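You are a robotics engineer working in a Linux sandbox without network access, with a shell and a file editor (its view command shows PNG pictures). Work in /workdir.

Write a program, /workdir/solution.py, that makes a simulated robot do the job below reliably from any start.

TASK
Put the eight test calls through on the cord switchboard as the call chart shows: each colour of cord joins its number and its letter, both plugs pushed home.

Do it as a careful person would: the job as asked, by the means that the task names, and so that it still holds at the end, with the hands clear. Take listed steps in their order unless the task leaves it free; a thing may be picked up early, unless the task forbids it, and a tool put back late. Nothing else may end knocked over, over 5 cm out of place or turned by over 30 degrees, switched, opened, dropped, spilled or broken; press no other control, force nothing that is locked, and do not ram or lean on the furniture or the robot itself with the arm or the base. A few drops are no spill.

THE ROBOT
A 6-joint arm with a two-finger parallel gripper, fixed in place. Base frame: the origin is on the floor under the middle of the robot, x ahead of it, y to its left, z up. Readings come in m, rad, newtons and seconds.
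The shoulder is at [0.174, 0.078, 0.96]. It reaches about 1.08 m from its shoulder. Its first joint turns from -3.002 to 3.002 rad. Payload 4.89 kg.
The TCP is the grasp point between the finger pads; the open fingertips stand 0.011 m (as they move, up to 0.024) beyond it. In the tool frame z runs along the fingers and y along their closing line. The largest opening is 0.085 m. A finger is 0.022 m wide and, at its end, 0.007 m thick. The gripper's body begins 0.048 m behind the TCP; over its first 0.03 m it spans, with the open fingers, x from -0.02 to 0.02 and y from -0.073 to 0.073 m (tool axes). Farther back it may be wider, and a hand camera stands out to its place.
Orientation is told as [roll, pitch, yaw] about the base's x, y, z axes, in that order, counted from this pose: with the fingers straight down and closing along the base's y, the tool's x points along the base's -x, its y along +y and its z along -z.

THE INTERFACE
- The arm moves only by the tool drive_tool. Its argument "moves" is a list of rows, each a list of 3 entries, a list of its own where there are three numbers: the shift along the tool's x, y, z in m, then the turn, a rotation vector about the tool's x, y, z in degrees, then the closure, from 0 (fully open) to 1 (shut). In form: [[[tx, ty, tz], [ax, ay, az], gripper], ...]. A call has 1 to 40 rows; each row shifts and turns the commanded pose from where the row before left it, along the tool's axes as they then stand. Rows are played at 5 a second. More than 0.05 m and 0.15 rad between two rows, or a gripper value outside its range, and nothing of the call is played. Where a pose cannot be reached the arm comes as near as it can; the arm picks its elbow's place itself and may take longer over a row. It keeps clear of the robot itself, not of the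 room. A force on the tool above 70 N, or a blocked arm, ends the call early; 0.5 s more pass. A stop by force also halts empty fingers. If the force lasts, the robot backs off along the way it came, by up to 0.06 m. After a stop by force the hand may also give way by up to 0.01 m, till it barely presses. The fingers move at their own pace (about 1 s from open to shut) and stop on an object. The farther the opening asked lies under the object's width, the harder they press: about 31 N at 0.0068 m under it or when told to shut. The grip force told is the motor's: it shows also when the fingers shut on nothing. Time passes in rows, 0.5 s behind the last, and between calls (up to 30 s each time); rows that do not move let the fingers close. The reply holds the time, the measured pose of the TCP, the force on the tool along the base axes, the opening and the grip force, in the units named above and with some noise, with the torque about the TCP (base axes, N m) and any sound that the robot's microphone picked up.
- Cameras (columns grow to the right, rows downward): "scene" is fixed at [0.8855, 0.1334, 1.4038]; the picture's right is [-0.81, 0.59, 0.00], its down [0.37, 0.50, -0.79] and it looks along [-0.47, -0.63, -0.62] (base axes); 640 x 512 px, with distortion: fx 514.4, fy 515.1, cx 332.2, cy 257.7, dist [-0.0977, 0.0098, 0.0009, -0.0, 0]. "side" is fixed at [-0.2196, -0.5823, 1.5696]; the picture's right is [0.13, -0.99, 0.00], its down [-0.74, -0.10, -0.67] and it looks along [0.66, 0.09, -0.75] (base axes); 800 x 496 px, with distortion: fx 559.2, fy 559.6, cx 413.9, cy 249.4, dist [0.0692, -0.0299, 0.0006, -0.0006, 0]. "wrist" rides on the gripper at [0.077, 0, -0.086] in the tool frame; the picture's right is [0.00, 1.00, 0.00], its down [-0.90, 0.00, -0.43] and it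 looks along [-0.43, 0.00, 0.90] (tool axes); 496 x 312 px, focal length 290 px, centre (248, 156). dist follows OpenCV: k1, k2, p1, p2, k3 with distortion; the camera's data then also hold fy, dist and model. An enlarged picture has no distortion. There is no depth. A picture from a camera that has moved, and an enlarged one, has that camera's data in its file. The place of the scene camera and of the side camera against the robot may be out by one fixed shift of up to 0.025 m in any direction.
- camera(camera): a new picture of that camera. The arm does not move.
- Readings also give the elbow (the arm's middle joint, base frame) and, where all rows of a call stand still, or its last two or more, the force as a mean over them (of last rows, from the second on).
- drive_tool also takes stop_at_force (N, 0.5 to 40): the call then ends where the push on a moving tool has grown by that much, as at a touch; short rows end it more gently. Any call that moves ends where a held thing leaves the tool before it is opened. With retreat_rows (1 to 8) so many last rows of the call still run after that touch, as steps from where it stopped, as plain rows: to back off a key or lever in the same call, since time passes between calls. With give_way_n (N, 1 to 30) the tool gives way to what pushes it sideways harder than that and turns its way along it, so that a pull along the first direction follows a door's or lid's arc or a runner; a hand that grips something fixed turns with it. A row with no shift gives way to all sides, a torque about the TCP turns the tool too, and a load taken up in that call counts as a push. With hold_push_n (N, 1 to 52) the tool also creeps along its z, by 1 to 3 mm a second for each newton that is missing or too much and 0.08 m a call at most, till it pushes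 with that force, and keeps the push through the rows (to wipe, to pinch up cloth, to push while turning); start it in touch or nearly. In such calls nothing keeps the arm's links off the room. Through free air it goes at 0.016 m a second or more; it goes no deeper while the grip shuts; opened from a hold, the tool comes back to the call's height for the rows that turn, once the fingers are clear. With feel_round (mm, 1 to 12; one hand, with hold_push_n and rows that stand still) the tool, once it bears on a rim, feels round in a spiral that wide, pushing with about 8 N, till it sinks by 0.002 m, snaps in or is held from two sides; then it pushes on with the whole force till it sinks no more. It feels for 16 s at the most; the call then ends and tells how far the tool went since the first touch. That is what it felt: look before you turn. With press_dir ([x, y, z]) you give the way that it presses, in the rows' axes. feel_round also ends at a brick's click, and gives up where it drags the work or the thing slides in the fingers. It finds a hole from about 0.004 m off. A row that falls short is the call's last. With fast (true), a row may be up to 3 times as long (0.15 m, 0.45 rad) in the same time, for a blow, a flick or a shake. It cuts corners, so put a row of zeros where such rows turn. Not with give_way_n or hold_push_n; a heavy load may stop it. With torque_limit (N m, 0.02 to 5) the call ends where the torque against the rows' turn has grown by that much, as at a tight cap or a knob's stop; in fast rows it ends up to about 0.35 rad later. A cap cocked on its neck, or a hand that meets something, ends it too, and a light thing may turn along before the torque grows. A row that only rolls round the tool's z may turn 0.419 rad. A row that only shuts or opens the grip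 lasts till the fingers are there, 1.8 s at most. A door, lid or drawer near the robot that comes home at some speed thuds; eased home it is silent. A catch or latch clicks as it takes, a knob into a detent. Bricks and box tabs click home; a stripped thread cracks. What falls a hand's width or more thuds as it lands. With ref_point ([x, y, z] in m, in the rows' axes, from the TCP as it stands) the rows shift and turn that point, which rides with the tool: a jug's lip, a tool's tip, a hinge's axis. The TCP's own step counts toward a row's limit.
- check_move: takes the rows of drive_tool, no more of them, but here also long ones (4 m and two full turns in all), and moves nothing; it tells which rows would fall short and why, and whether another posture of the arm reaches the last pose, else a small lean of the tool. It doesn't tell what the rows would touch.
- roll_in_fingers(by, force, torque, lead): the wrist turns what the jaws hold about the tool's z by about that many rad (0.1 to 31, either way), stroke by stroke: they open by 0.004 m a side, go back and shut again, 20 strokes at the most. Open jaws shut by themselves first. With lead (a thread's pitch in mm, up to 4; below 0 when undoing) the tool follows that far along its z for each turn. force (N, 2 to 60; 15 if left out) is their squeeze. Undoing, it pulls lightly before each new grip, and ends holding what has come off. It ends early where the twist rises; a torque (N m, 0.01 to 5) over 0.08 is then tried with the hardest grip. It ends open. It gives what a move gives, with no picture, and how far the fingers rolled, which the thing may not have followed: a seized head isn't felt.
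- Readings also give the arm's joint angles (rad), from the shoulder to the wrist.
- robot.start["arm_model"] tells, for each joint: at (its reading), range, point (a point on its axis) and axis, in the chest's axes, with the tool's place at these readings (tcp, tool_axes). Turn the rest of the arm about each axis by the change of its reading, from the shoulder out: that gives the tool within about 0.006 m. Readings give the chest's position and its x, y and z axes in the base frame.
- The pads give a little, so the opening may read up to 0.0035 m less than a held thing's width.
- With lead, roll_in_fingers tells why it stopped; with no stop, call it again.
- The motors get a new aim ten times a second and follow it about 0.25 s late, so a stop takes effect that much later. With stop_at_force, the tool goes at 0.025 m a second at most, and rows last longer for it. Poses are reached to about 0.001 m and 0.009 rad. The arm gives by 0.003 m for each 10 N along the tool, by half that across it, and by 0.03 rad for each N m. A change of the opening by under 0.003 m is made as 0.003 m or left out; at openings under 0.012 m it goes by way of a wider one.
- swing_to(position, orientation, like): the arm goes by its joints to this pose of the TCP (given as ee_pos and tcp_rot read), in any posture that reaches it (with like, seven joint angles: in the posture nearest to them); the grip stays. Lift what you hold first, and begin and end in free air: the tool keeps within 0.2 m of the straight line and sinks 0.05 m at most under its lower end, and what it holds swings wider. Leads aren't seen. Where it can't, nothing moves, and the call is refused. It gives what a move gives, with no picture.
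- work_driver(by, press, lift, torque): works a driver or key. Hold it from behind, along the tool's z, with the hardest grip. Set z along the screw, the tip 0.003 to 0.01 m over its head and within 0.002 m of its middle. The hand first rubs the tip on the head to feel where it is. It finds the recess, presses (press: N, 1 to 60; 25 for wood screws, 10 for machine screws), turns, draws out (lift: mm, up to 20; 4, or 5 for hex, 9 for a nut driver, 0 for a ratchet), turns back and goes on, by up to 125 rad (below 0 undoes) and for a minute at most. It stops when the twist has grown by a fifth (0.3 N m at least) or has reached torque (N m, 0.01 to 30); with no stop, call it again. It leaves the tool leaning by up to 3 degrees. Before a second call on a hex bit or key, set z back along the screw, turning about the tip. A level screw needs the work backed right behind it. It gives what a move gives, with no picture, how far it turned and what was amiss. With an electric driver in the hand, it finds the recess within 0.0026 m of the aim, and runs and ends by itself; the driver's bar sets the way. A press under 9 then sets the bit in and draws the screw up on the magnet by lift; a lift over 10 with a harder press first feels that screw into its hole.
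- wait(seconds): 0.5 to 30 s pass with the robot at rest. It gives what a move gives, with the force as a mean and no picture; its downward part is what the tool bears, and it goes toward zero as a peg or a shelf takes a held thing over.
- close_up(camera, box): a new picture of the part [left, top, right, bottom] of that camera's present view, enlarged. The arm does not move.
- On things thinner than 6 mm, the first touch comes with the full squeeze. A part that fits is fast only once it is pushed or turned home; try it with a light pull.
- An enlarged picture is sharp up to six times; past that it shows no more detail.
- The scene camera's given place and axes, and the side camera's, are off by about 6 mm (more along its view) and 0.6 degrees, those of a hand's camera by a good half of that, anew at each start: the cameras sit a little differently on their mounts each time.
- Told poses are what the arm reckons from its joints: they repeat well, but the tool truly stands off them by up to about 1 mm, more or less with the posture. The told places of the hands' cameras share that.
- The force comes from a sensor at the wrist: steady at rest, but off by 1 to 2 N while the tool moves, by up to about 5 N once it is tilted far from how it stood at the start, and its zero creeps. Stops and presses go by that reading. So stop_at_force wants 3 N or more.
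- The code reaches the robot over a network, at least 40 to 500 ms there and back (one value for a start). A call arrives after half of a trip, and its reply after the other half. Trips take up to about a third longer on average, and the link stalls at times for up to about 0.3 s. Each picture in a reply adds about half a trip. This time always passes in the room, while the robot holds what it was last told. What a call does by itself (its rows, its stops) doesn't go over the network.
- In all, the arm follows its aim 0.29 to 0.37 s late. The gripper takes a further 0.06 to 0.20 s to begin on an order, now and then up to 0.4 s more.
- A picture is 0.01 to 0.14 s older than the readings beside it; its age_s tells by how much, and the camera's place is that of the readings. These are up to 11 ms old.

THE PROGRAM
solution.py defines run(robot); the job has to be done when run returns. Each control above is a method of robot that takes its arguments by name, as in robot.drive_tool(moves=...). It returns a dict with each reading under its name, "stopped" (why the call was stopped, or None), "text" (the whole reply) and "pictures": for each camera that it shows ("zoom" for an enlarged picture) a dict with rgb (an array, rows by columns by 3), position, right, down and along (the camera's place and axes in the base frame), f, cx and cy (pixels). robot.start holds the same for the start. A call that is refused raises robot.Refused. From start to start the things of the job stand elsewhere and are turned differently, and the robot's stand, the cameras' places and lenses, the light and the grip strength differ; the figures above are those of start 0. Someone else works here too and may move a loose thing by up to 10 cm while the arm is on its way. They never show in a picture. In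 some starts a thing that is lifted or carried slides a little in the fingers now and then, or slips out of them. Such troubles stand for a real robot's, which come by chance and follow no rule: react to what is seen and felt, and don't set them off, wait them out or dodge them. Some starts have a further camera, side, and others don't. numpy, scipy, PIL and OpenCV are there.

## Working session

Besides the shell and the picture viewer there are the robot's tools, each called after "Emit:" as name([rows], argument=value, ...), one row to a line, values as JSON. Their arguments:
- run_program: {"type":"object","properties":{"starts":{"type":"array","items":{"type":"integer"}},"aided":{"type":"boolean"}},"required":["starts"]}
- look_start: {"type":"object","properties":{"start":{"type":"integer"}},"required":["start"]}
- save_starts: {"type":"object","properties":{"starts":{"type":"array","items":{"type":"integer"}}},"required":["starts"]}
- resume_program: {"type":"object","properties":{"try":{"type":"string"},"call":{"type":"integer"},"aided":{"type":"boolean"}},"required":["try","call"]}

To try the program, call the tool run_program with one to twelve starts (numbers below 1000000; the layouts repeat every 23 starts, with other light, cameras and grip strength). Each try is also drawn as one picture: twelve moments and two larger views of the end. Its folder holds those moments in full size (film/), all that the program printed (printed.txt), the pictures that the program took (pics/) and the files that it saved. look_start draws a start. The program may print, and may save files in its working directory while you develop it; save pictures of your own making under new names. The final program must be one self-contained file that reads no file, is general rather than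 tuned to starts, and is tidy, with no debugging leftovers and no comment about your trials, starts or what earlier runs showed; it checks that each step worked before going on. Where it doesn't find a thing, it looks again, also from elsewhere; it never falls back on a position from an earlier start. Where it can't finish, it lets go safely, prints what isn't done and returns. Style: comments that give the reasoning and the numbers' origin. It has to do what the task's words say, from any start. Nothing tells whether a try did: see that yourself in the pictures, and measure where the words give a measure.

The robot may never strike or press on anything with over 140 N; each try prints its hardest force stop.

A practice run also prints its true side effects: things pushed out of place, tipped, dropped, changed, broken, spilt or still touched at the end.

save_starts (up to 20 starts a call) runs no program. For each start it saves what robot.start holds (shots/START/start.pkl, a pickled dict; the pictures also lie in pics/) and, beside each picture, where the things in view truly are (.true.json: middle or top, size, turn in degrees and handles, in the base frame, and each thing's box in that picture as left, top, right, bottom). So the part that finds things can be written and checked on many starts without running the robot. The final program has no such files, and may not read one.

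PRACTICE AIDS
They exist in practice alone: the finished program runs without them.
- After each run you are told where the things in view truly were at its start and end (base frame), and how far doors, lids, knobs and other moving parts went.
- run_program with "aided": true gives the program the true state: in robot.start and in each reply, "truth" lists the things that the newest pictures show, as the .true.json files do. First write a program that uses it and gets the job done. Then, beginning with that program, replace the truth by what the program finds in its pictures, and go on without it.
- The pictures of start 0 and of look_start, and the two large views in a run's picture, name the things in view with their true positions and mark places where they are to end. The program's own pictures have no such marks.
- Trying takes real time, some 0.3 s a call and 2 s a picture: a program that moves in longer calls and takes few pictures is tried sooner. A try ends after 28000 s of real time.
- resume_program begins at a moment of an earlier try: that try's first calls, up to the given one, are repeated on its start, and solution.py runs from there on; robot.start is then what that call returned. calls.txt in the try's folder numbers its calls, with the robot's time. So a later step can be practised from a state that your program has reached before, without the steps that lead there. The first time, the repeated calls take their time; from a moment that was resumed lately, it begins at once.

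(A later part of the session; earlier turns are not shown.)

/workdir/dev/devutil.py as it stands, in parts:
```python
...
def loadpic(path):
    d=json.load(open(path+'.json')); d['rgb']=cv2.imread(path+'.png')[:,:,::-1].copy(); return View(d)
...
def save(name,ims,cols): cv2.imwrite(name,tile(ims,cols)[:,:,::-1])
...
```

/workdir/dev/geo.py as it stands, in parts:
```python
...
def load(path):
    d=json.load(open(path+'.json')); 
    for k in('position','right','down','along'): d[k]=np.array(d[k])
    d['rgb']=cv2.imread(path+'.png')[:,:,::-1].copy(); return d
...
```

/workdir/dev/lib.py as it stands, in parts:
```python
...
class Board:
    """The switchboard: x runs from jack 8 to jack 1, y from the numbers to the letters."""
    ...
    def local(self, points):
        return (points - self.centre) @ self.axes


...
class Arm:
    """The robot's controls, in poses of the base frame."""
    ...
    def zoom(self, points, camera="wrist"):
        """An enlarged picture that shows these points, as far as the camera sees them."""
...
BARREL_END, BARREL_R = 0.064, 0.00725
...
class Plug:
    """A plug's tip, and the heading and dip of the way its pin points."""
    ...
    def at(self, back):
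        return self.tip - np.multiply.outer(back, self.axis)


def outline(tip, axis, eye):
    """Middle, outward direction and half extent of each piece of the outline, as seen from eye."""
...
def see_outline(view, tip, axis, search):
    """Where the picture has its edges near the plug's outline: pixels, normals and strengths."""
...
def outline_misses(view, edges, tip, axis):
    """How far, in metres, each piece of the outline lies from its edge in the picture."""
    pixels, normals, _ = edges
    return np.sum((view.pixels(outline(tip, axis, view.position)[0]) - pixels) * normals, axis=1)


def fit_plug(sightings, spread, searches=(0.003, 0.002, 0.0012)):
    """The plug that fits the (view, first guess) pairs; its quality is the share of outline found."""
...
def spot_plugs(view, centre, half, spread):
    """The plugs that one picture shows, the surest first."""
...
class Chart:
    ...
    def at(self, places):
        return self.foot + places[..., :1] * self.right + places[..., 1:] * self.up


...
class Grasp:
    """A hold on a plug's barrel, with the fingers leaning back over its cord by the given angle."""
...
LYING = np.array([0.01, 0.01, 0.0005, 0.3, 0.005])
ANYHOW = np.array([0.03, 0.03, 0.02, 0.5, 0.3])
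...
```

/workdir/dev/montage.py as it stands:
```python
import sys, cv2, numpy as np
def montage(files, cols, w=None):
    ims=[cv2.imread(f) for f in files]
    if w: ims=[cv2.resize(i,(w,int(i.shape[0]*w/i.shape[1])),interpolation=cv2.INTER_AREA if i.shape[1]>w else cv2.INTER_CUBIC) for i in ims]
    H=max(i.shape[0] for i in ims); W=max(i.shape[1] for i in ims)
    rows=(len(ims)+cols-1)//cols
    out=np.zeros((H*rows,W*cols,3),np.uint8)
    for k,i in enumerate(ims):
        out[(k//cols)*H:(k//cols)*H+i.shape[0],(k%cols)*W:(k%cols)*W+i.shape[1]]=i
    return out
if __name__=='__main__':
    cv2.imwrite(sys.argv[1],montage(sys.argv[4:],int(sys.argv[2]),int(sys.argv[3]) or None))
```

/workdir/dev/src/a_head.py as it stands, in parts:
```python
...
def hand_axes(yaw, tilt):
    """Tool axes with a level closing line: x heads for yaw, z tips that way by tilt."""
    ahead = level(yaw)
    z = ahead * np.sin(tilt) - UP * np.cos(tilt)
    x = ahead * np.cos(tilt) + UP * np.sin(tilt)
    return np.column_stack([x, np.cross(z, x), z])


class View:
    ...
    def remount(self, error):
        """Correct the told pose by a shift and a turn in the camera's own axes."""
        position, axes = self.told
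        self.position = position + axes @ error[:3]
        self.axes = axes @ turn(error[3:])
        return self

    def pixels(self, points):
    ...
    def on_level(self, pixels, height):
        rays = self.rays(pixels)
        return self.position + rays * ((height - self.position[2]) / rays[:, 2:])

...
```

```bash
cd /workdir; wc -l dev/src/* solution.py; cat runs/012_start9/log.txt | cut -c1-260; cat runs/012_start1/log.txt runs/012_start2/log.txt | cut -c1-260
```

```text
   108 dev/src/a_head.py
   109 dev/src/b_board.py
   150 dev/src/c_arm.py
   199 dev/src/d_plug.py
    84 dev/src/e_chart.py
   145 dev/src/f_room.py
   383 dev/src/g_job.py
  1217 solution.py
  2395 total
[19 t30] board [0.4144, -0.5564, 0.8001, 0.6675] [-1.71, 2.09, -0.35, -3.59, 1.14, -3.18] err 0.07 chart 0.71 weakest 0.00 re1C bl2A ye3F gr4B wh5H or6D pu7E bl8G 
[31 t43] survey red0.84 red0.82 blu0.83 blu0.82 yel0.86 yel0.84 gre0.80 gre0.49 whi0.72 whi0.59 ora0.85 ora0.84 pur0.80 pur0.79 bla0.78 bla0.77
[35 t53] located orange [([-0.195, -0.064, -0.055], 9, np.float64(1.5), np.float64(0.94)), ([-0.188, -0.108, -0.055], 9, np.float64(1.5), np.float64(0.94))] expected [[-0.242, -0.071, -0.053], [-0.235, -0.114, -0.053]]
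[35 t53] direct 6 [55.0, -15.0] 0.03
[37 t63] pregrasp [0.21, 0.88, -0.51] q 0.89 ev 0.90
[40 t68] down [0.1, 0.3, 0.4] [0.98, -0.2, -0.92] None
[41 t69] grip 0.0144 32.3 [0.4, 0.3, 0.7]
[52 t88] hand [1.06, -0.27, -2.06] -3.1 q 0.91 ring [0.06, -0.28, 0.0]
[54 t91] in 0.01 11.1 [0.14, 0.02, 1.2] None None
[55 t93] in 0.028 21.5 [0.72, 2.36, 17.2] None None
[56 t94] in 0.033 27.2 [1.41, 1.95, 15.5] None None
[57 t96] in 0.037 30.2 [1.56, 1.82, 15.4] snap None
[63 t106] located orange [([-0.271, -0.11, -0.054], -177, np.float64(1.6), np.float64(0.91))] expected [[-0.281, -0.066, -0.053]]
[63 t106] direct D [28.0, 0.0] 0.03
[65 t113] pregrasp [-0.44, 0.15, -0.22] q 0.93 ev 0.94
   call 68 stopped in row 5: the force on the tool changed by as much as was asked; the commanded pose now lies on the row's line, as far along as the tool got  None [1.6, -0.6, 0.9]
[68 t117] down [-0.4, -0.8, 1.1] [0.65, -0.74, -1.8] stopped in row 5: the force on the tool changed by as much as was asked; the commanded pose now lies on the row's line, as far along as the tool got
[69 t119] grip 0.0147 32.4 [-0.7, -0.8, 2.7]
[73 t128] hand [-0.36, -0.13, -0.72] -2.8 q 0.98 ring [0.04, -1.04, 0.0]
[75 t131] in 0.01 9.8 [0.17, 0.38, 1.9] None None
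[76 t133] in 0.028 20.4 [-0.27, -1.31, 22.6] None None
[77 t134] in 0.033 25.6 [0.04, -0.92, 22.1] None None
[78 t135] in 0.037 29.8 [0.24, -0.83, 21.2] None None
[79 t136] in 0.041 33.9 [0.67, -0.28, 20.9] None None
[80 t138] in 0.045 34.8 [0.93, -1.24, 28.8] None None
[88 t150] located green [([0.188, 0.136, -0.06], -170, np.float64(2.4), np.float64(0.8)), ([0.181, 0.18, -0.061], -170, np.float64(2.7), np.float64(0.81))] expected [[0.235, 0.145, -0.053], [0.227, 0.188, -0.053]]
[88 t150] direct 4 [55.0, 0.0] 0.03
[90 t158] pregrasp [-1.19, 0.13, -0.31] q 0.91 ev 0.88
   call 93 stopped in row 5: the force on the tool changed by as much as was asked; the commanded pose now lies on the row's line, as far along as the tool got  None [3.3, -0.1, 1.5]
[93 t162] down [-0.4, 0.4, 1.4] [-1.49, -0.08, -1.62] stopped in row 5: the force on the tool changed by as much as was asked; the commanded pose now lies on the row's line, as far along as the tool got
[94 t164] grip 0.0144 33.1 [-0.4, 0.3, 1.2]
[105 t184] hand [-0.92, -0.89, 1.36] 1.0 q 0.75 ring None
[107 t187] in 0.01 10.6 [-1.62, -0.76, 2.5] None None
[108 t189] in 0.028 20.4 [0.33, -2.17, 20.2] None None
[109 t190] in 0.033 25.7 [-0.11, -3.86, 17.9] None None
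[110 t191] in 0.037 30.4 [-0.16, -2.3, 17.2] snap None
[116 t204] located green [([0.231, -0.112, -0.057], -3, np.float64(-3.5), np.float64(0.81))] expected [[0.234, -0.096, -0.053]]
[116 t204] fetch [-20.0, 0.0] 0.03
[118 t212] pregrasp [0.56, 1.25, -1.01] q 0.95 ev 1.00
   call 121 stopped in row 5: the force on the tool changed by as much as was asked; the commanded pose now lies on the row's line, as far along as the tool got  None [0.3, 0.4, 1.3]
[121 t217] down [-1.1, 0.1, 1.1] [0.13, 0.22, -1.56] stopped in row 5: the force on the tool changed by as much as was asked; the commanded pose now lies on the row's line, as far along as the tool got
[122 t218] grip 0.0147 32.9 [0.3, -1.1, 2.1]
[130 t240] located green [([0.321, -0.067, -0.054], 8, np.float64(1.9), np.float64(0.87))] expected [[0.184, -0.11, -0.06], [0.316, -0.076, -0.053]]
[130 t240] direct B [35.0, 0.0] 0.03
[132 t245] pregrasp [-0.05, 0.26, -0.36] q 0.94 ev 0.91
[135 t249] down [0.0, -0.2, -0.3] [0.75, 0.49, -0.62] None
[136 t251] grip 0.0147 33.3 [0.2, -0.4, -0.1]
[140 t260] hand [-0.79, -0.23, -2.05] -2.4 q 0.97 ring [-0.22, -0.52, 0.0]
[142 t263] in 0.01 10.4 [-0.78, -0.66, 0.7] None None
[143 t265] in 0.028 21.1 [-1.49, 1.18, 17.9] None None
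[144 t266] in 0.033 27.2 [-0.66, -1.64, 15.2] None None
[145 t267] in 0.037 31.3 [-0.52, -1.63, 15.4] snap None
[153 t280] located black [([-0.253, 0.122, -0.06], 15, np.float64(0.7), np.float64(0.83)), ([-0.241, 0.078, -0.061], 15, np.float64(2.0), np.float64(0.83))] expected [[-0.298, 0.109, -0.053], [-0.286, 0.067, -0.053], [-0.286, 0.067, -0.053]]
[153 t280] direct 8 [55.0, 0.0] 0.03
[155 t287] pregrasp [-0.52, 0.74, 0.09] q 0.83 ev 0.88
   call 158 stopped in row 5: the force on the tool changed by as much as was asked; the commanded pose now lies on the row's line, as far along as the tool got  None [-0.4, 3.3, 1.6]
[158 t292] down [-0.2, 0.0, 1.7] [-0.02, 0.22, -1.22] stopped in row 5: the force on the tool changed by as much as was asked; the commanded pose now lies on the row's line, as far along as the tool got
[159 t293] grip 0.0144 32.5 [-1.0, 0.6, 1.6]
[170 t313] hand [1.28, -0.05, 0.01] -1.1 q 0.87 ring [-0.03, -0.36, 0.0]
[172 t316] in 0.01 9.3 [-0.12, -0.8, 1.3] None None
[173 t318] in 0.028 18.9 [1.93, 1.15, 17.5] None None
[174 t319] in 0.033 24.5 [2.18, 1.47, 17.4] None None
[175 t320] in 0.037 28.6 [1.63, 1.9, 16.8] snap None
[181 t332] located black [([-0.338, -0.088, -0.048], 175, np.float64(-13.7), np.float64(0.8))] expected [[-0.361, -0.066, -0.053]]
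[181 t332] direct G [35.0, 0.0] 0.03
[183 t337] pregrasp [-2.03, -0.31, -0.46] q 0.94 ev 0.89
   call 186 stopped in row 5: the force on the tool changed by as much as was asked; the commanded pose now lies on the row's line, as far along as the tool got  None [1.6, -0.6, 2.0]
[186 t341] down [-0.4, 0.1, 1.7] [-0.03, -0.32, -1.32] stopped in row 5: the force on the tool changed by as much as was asked; the commanded pose now lies on the row's line, as far along as the tool got
[187 t343] grip 0.0147 32.7 [0.3, 0.0, 2.3]
[191 t352] hand [0.6, -0.35, -1.55] -1.5 q 0.98 ring [0.0, -0.64, 0.0]
[193 t355] in 0.01 10.6 [0.17, 0.38, 1.3] None None
[194 t356] in 0.028 25.2 [1.02, -0.8, 10.0] None None
[195 t358] in 0.033 29.9 [0.66, -0.14, 9.8] snap None
[19 t28] board [0.5268, -0.5411, 0.8001, 0.7982] [-2.79, -4.1, 0.36, 7.39, 1.67, -1.17] err 0.08 chart 0.70 weakest 0.00 re1C bl2A ye3F gr4B wh5H or6D pu7E bl8G 
[31 t42] survey red0.96 red0.95 blu0.92 blu0.90 yel0.90 yel0.90 gre0.89 gre0.82 whi0.88 whi0.86 ora0.96 ora0.93 pur0.91 pur0.91 bla0.69 bla0.67
[35 t52] located orange [([-0.225, -0.057, -0.054], -8, np.float64(2.0), np.float64(0.96)), ([-0.23, -0.101, -0.053], -8, np.float64(1.3), np.float64(0.95))] expected [[-0.277, -0.095, -0.053], [-0.271, -0.051, -0.053]]
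[35 t52] direct 6 [55.0, -8.0] 0.03
[37 t63] pregrasp [1.06, 0.82, -1.1] q 0.90 ev 0.95
[40 t68] down [-0.2, 0.5, 0.0] [1.47, -1.28, 0.96] None
[41 t69] grip 0.0144 28.7 [0.4, 0.4, 0.7]
[52 t89] hand [0.79, 0.28, -2.77] -6.7 q 0.92 ring [-0.07, -0.01, 0.0]
[54 t92] in 0.01 9.3 [0.62, -0.93, 1.2] None None
[55 t94] in 0.028 21.1 [1.59, -2.92, 13.5] None None
[56 t95] in 0.033 27.7 [1.92, -4.41, 10.1] None None
[57 t96] in 0.037 28.0 [1.62, -5.68, 17.3] None None
[58 t97] in 0.041 34.3 [3.06, -3.72, 12.0] None None
[59 t98] in 0.045 34.9 [2.48, -4.84, 17.4] None None
[65 t111] located orange [([-0.296, -0.02, -0.06], 169, np.float64(22.5), np.float64(0.93))] expected [[-0.278, 0.011, -0.053]]
[65 t111] direct D [45.0, 0.0] 0.03
[67 t118] pregrasp [-0.17, -0.03, 0.2] q 0.96 ev 0.74
[70 t122] down [0.8, -0.6, -0.1] [0.94, -0.75, -9.7] None
[71 t124] grip 0.0139 28.8 [0.9, -0.2, 1.6]
[75 t132] hand [-3.74, 0.17, 0.1] 16.5 q 0.93 ring [0.19, -0.0, 0.0]
   call 77 stopped in row 3: the force on the tool changed by as much as was asked; the commanded pose now lies on the row's line, as far along as the tool got  None [-3.9, 1.1, -1.1]
[77 t135] in 0.01 2.9 [0.66, 1.62, -9.0] None stopped in row 3: the force on the tool changed by as much as was asked; the commanded pose now lies on the row's line, as far along as the tool got
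[78 t136] SETBACK the pin missed the jack
[19 t31] board [0.5246, -0.517, 0.8, 0.6861] [1.73, 0.85, 2.85, -0.91, 5.4, -0.32] err 0.13 chart 0.68 weakest 0.00 re1C bl2E ye3F gr4B wh5H or6D pu7A bl8G 
[31 t44] survey red0.81 red0.81 blu0.85 blu0.84 yel0.89 yel0.86 gre0.53 whi0.84 whi0.81 ora0.86 ora0.84 pur0.84 pur0.81 bla0.46
[35 t53] located orange [([-0.229, -0.046, -0.054], 5, np.float64(2.2), np.float64(0.94)), ([-0.23, -0.001, -0.054], 7, np.float64(1.7), np.float64(0.93))] expected [[-0.276, -0.05, -0.053], [-0.277, -0.006, -0.053]]
[35 t53] direct 6 [55.0, 0.0] 0.03
[37 t62] pregrasp [1.25, 1.57, -2.65] q 0.87 ev 0.91
[40 t67] down [0.1, 0.1, 0.3] [0.67, 1.03, -0.45] None
[41 t68] grip 0.0148 35.8 [0.1, -0.1, 0.8]
[52 t87] hand [1.4, 0.14, -4.71] -6.5 q 0.94 ring [0.21, -0.13, 0.0]
   call 54 stopped in row 4: the force on the tool changed by as much as was asked; the commanded pose now lies on the row's line, as far along as the tool got  None [1.1, -0.7, 1.7]
[54 t90] in 0.01 3.6 [0.08, -0.06, 0.9] None stopped in row 4: the force on the tool changed by as much as was asked; the commanded pose now lies on the row's line, as far along as the tool got
[55 t92] SETBACK the pin missed the jack
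```

```bash
cd /workdir/runs; ls 012_start9/pics | grep png | tr '\n' ' '; cd 012_start9/pics; python3 /workdir/dev/montage.py /tmp/va.png 4 480 01[5-9]_zoom.png 04[4-9]_zoom.png 05[0-3]_zoom.png 06[0-3]_zoom.png 07[3]_zoom.png 08[3-4]_zoom.png
```

```text
000_scene.png 000_side.png 000_wrist.png 002_wrist.png 005_wrist.png 007_wrist.png 010_wrist.png 012_wrist.png 014_wrist.png 017_wrist.png 019_zoom.png 021_zoom.png 023_zoom.png 026_wrist.png 027_zoom.png 028_zoom.png 030_wrist.png 032_zoom.png 033_zoom.png 035_wrist.png 036_zoom.png 037_zoom.png 040_zoom.png 043_zoom.png 046_zoom.png 055_zoom.png 056_zoom.png 059_zoom.png 060_zoom.png 065_zoom.png 076_zoom.png 078_zoom.png 081_zoom.png 091_zoom.png 103_zoom.png 104_zoom.png 106_zoom.png 109_zoom.png 111_zoom.png 120_zoom.png 121_zoom.png 123_zoom.png 124_zoom.png 129_zoom.png 139_zoom.png 141_zoom.png 144_zoom.png 155_zoom.png 158_zoom.png 160_zoom.png 169_zoom.png 178_zoom.png 179_zoom.png 181_zoom.png 183_zoom.png 186_zoom.png 194_zoom.png 195_zoom.png 197_zoom.png 198_zoom.png 202_zoom.png 212_zoom.png 214_zoom.png 216_zoom.png 225_zoom.png 233_zoom.png 234_zoom.png [ WARN:0@0.021] global loadsave.cpp:275 findDecoder imread_('05[0-3]_zoom.png'): can't open/read file: check file path/integrity
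[ WARN:0@0.034] global loadsave.cpp:275 findDecoder imread_('07[3]_zoom.png'): can't open/read file: check file path/integrity
[ WARN:0@0.034] global loadsave.cpp:275 findDecoder imread_('08[3-4]_zoom.png'): can't open/read file: check file path/integrity
Traceback (most recent call last):
  File "/workdir/dev/montage.py", line 12, in <module>
    cv2.imwrite(sys.argv[1],montage(sys.argv[4:],int(sys.argv[2]),int(sys.argv[3]) or None))
                            ~~~~~~~^^^^^^^^^^^^^^^^^^^^^^^^^^^^^^^^^^^^^^^^^^^^^^^^^^^^^^^^
  File "/workdir/dev/montage.py", line 4, in montage
    if w: ims=[cv2.resize(i,(w,int(i.shape[0]*w/i.shape[1])),interpolation=cv2.INTER_AREA if i.shape[1]>w else cv2.INTER_CUBIC) for i in ims]
                                   ^^^^^^^
AttributeError: 'NoneType' object has no attribute 'shape'
```

View /tmp/va.png

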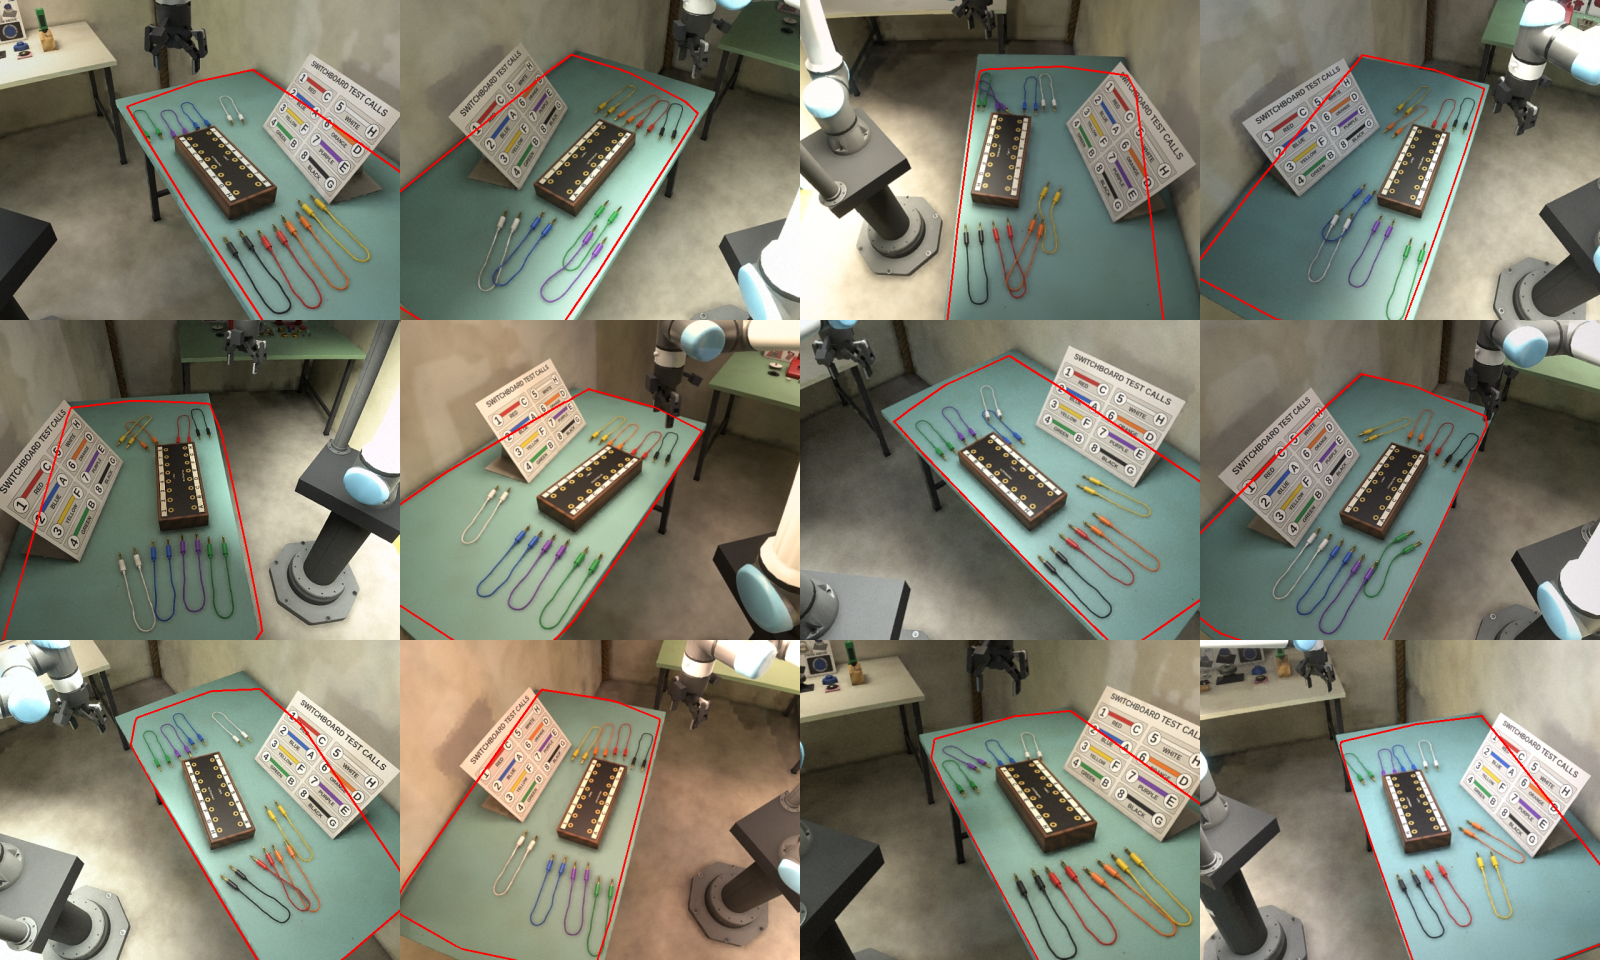

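```bash
cd /workdir/runs/012_start9/pics; python3 /workdir/dev/montage.py /tmp/va.png 4 420 019_zoom.png 021_zoom.png 023_zoom.png 040_zoom.png 055_zoom.png 056_zoom.png 059_zoom.png 060_zoom.png 065_zoom.png 091_zoom.png 103_zoom.png 104_zoom.png 120_zoom.png 123_zoom.png 233_zoom.png 234_zoom.png
```

```text
(no output)
```

View /tmp/va.png

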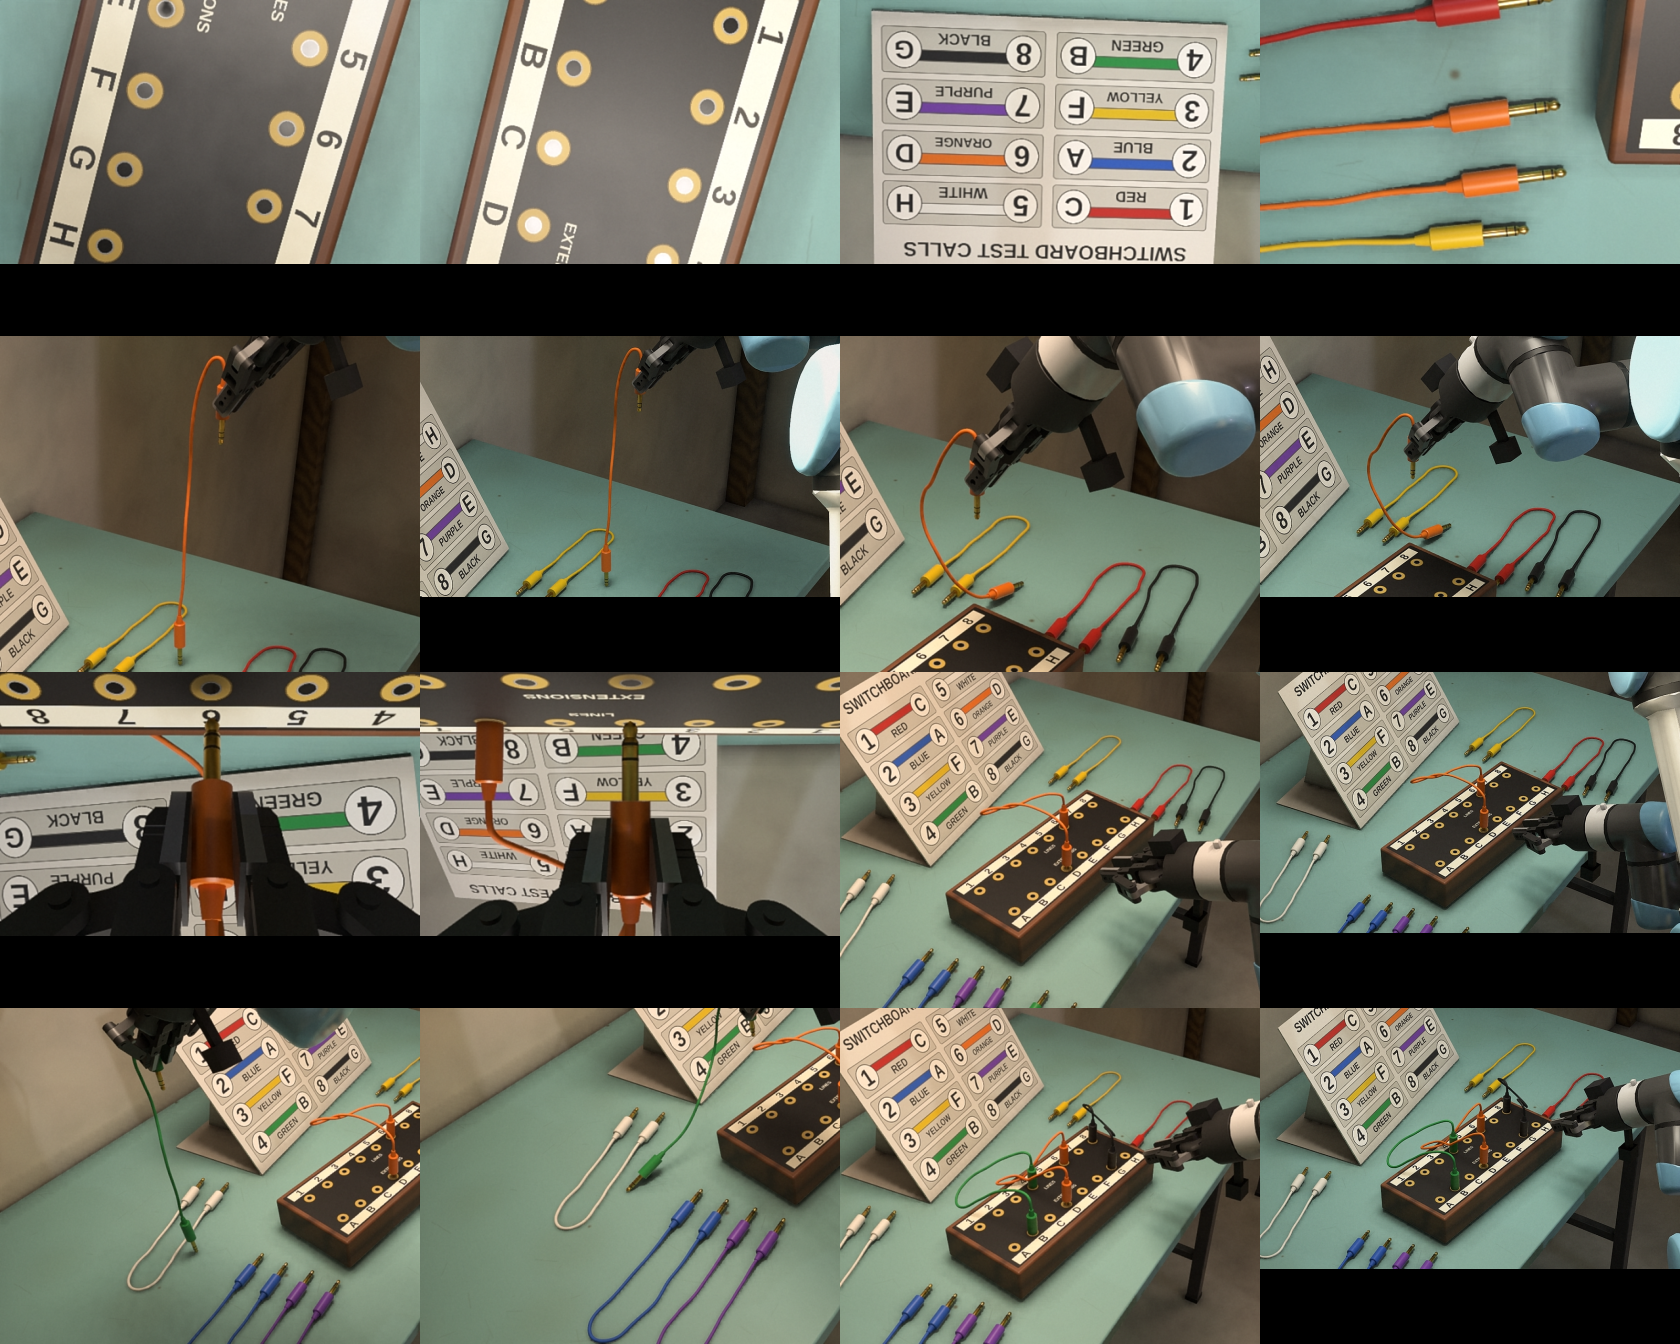

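```bash
cd /workdir/runs/012_start1/pics; ls | grep png | tail -12 | tr '\n' ' '; python3 /workdir/dev/montage.py /tmp/va.png 3 600 $(ls | grep png | tail -9 | sed -n '5p;8p;9p'); cd /workdir/runs/012_start2/pics;  python3 /workdir/dev/montage.py /tmp/vb.png 3 600 $(ls | grep png | tail -6 | sed -n '2p;4p;6p'); python3 /workdir/dev/montage.py /tmp/va.png 1 0 /tmp/va.png /tmp/vb.png
```

```text
040_zoom.png 043_zoom.png 046_zoom.png 055_zoom.png 056_zoom.png 059_zoom.png 060_zoom.png 065_zoom.png 079_zoom.png 081_zoom.png 084_zoom.png 093_zoom.png 
```

View /tmp/va.png

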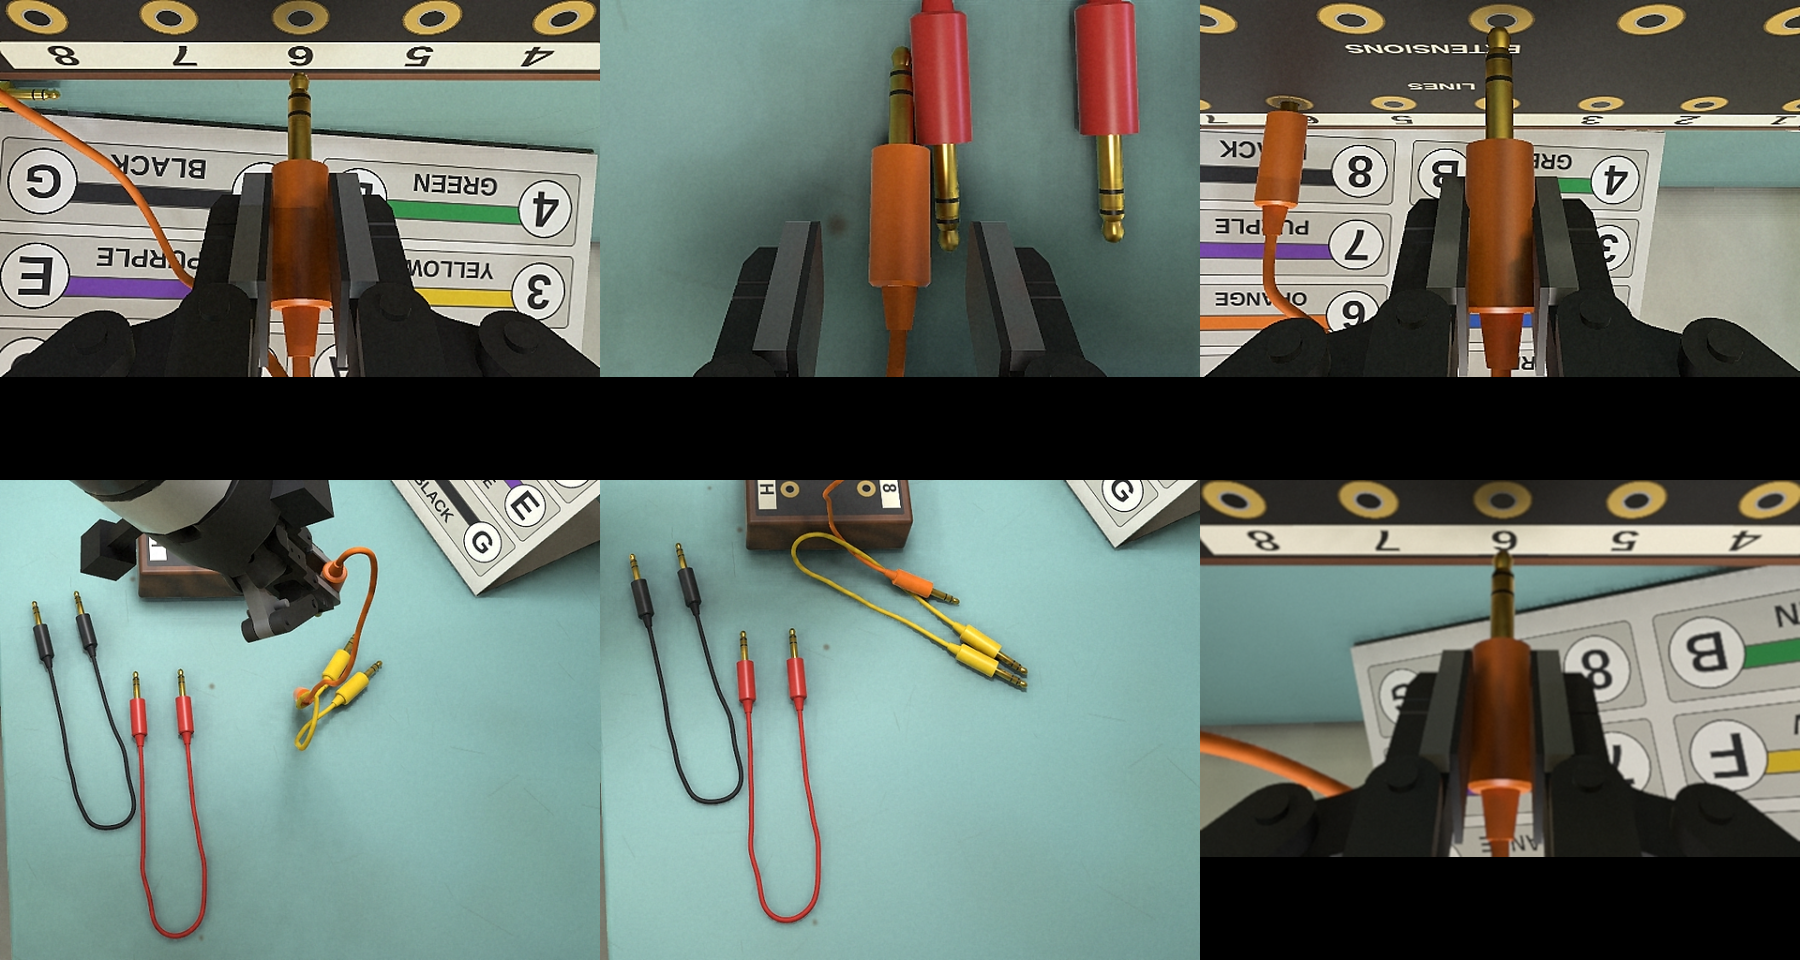

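```bash
cd /workdir/dev; cat >> devutil.py <<'E'
def runstate(run):
    pose,mount,foot,yaw=pickle.load(open(f'../runs/{run}/state.pkl','rb')); return Board(*pose),mount
def runpic(run,n,mount):
    f=glob.glob(f'../runs/{run}/pics/{n:03d}_*.png')[0][:-4]
    return loadpic(f).remount(mount)
E
cat > t9.py <<'E'
from devutil import *
np.set_printoptions(precision=2)
st=pickle.load(open('../shots/9/start.pkl','rb'))
for run,n,lean in (('012_start9',65,55),('012_start9',91,28),('012_start9',129,55),('012_start9',169,35),('012_start9',202,55),('012_start9',225,35),('012_start1',65,55),('012_start2',65,55)):
    b,m=runstate(run)
    try: v=runpic(run,n,m)
    except: v=runpic(run,max(int(f[-12:-9]) for f in glob.glob(f'../runs/{run}/pics/*zoom.png')),m)
    st=pickle.load(open(f'../shots/{run.split("start")[1]}/start.pkl','rb'))
    class R: start=st
    arm=Arm(R)
    # tool pose from the camera
    pos,ax=v.told; d=json.load(open(glob.glob(f'../runs/{run}/pics/017_wrist.json')[0]))
    g=Grasp(Plug([0,0,BARREL_R,0,0]),np.radians(lean),0); held=g.held
    # told zoom axes = camera axes?
    tool=ax@arm.camera[1].T; tcp=pos-tool@arm.camera[0]
    frame=hand_axes(0,np.radians(lean))@tool.T
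    l=copy(v); l.position,l.axes=frame@(v.position-tcp),frame@v.axes
    e=see_outline(l,held.tip,held.axis,0.002)
    mid,out,ext=outline(held.tip,held.axis,l.position)
    sign=np.sign(np.sum((l.pixels(mid+out*0.001)-l.pixels(mid))*e[1],1))
    print(run[4:],n,lean,-outline_misses(l,e,held.tip,held.axis)*sign*1000)
for run,ns in (('012_start9',(40,43)),('012_start9',(106,109)),('012_start9',(181,183))):
    b,m=runstate(run); V=[runpic(run,n,m) for n in ns]
    print([b.local(v.position).round(2) for v in V])
E
python3 t9.py
```

```text
start9 65 55 [-0.17  0.25 -0.34 -0.63 -0.32 -0.87 -0.28 -0.97 -0.58 -0.74  0.61 -0.42 -0.15]
start9 91 28 [-0.04 -0.44 -0.16 -0.26 -0.38 -0.16 -0.36 -0.22 -0.17 -0.16 -0.61 -0.52 -0.3 ]
start9 129 55 [ 1.59 -0.03 -0.36 -0.57  1.48 -0.07  1.71 -0.35  0.32  0.14  0.32  0.53 -0.34]
start9 169 35 [-0.19 -0.5  -0.24 -0.43 -0.25 -0.43 -0.28 -0.49 -1.26 -1.29  0.29  0.45 -1.41]
start9 202 55 [-0.64 -0.73 -0.26 -0.62 -0.43 -0.49 -0.32 -0.42  1.03  1.   -1.17 -0.61  1.08]
start9 225 35 [-0.03 -0.24 -0.05 -0.49 -0.07 -0.45 -0.17 -0.38  0.03 -0.04 -0.78 -0.49 -0.15]
start1 65 55 [ 0.53  0.24  1.71 -0.46 -0.52 -0.18 -0.63 -0.17 -1.87 -1.74  0.72  0.84 -0.65]
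start2 65 55 [-0.11  1.15 -0.61 -0.47 -0.76 -0.51 -0.73 -0.53 -2.05 -2.03 -0.45 -0.34 -0.91]
[array([-0.24,  0.1 ,  0.32]), array([-0.26, -0.08,  0.37])]
[array([0.23, 0.43, 0.26]), array([0.23, 0.19, 0.36])]
[array([-0.29,  0.31,  0.29]), array([-0.29,  0.1 ,  0.36])]
```

```bash
cd /workdir/dev; cat > t10.py <<'E'
from devutil import *
np.set_printoptions(precision=2)
ims=[]
def crop(v,p,e=None):
    c=v.pixels(p.at(0.035)); M=np.array([[4,0,200-4*c[0]],[0,4,150-4*c[1]]]); ang=np.arctan2(*(v.pixels(p.tip)-c)[::-1])
    R=cv2.getRotationMatrix2D(tuple(map(float,c)),np.degrees(ang),3.0); R[:,2]+=np.array([240,70])-c
    im=cv2.warpAffine(v.rgb,R,(480,140),flags=cv2.INTER_CUBIC).clip(0,255).astype(np.uint8)
    for px in v.pixels(outline(p.tip,p.axis,v.position)[0]): cv2.circle(im,tuple((R@[*px,1]).round().astype(int)),2,(255,0,255),-1)
    return im
if __name__=='__main__':
  for run,ns,col in (('012_start9',(40,43),'orange'),('012_start9',(106,109),'green'),('012_start9',(181,183),'black'),('012_start9',(139,141),'green')):
    b,m=runstate(run); V=[runpic(run,n,m) for n in ns]
    P=[[p for p in spot_plugs(v,v.on_level(v.centre*0+[248,156],b.table+BARREL_R)[0],0.17,LYING) if p.colour==col] for v in V]
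    for p in P[1][:2]:
        o=min(P[0],key=lambda o:np.linalg.norm(o.middle-p.middle))
        f=fit_plug([(V[1],p),(V[0],o)],ANYHOW)
        print(col,b.local(p.middle)*1000,(o.middle-p.middle)*1000,'z',(f.middle[2]-b.table-BARREL_R)*1000,np.degrees(f.dip),f.quality)
        ims+=[crop(V[0],o),crop(V[1],p),crop(V[0],p)]
  save('/tmp/va.png',ims,3)
E
python3 t10.py; cat ../runs/012_start9/pics/106_zoom.json
```

```text
orange [-234.76 -114.39  -52.85] [-0.56 -0.11 -0.11] z -1.003796295247072 1.3941940002129927 0.9427407365406479
orange [-241.64  -70.97  -52.89] [-0.5  -0.07 -0.12] z -0.9123073866338588 1.504059623994564 0.9426725249934681
green [226.9  188.03 -52.98] [-1.68  4.61  0.38] z -5.565378152656585 2.332676865444308 0.8033111326311816
green [234.33 144.78 -52.97] [-2.34  3.78  0.25] z -5.328641777172315 2.342214805231722 0.7984034323751013
black [-297.47  109.16  -52.99] [-3.68  1.55  0.06] z -6.6273599646170736 0.766968844645319 0.8316265724601836
black [-285.72   66.62  -52.98] [-3.56  1.74  0.07] z -6.337451231325918 1.8848861868621263 0.8326531055869583
green [ 184.72 -109.51  -53.07] [-2.82  5.12  0.25] z -7.311426942534748 -3.685265252003359 0.8099328605222799
{"position": [0.3283, -0.0745, 1.0612], "right": [0.7842, 0.6205, -0.0015], "down": [0.4276, -0.5386, 0.726], "along": [0.4496, -0.57, -0.6877], "f": 940.2, "cx": 265.8, "cy": 295.4, "age_s": 0.093}
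```

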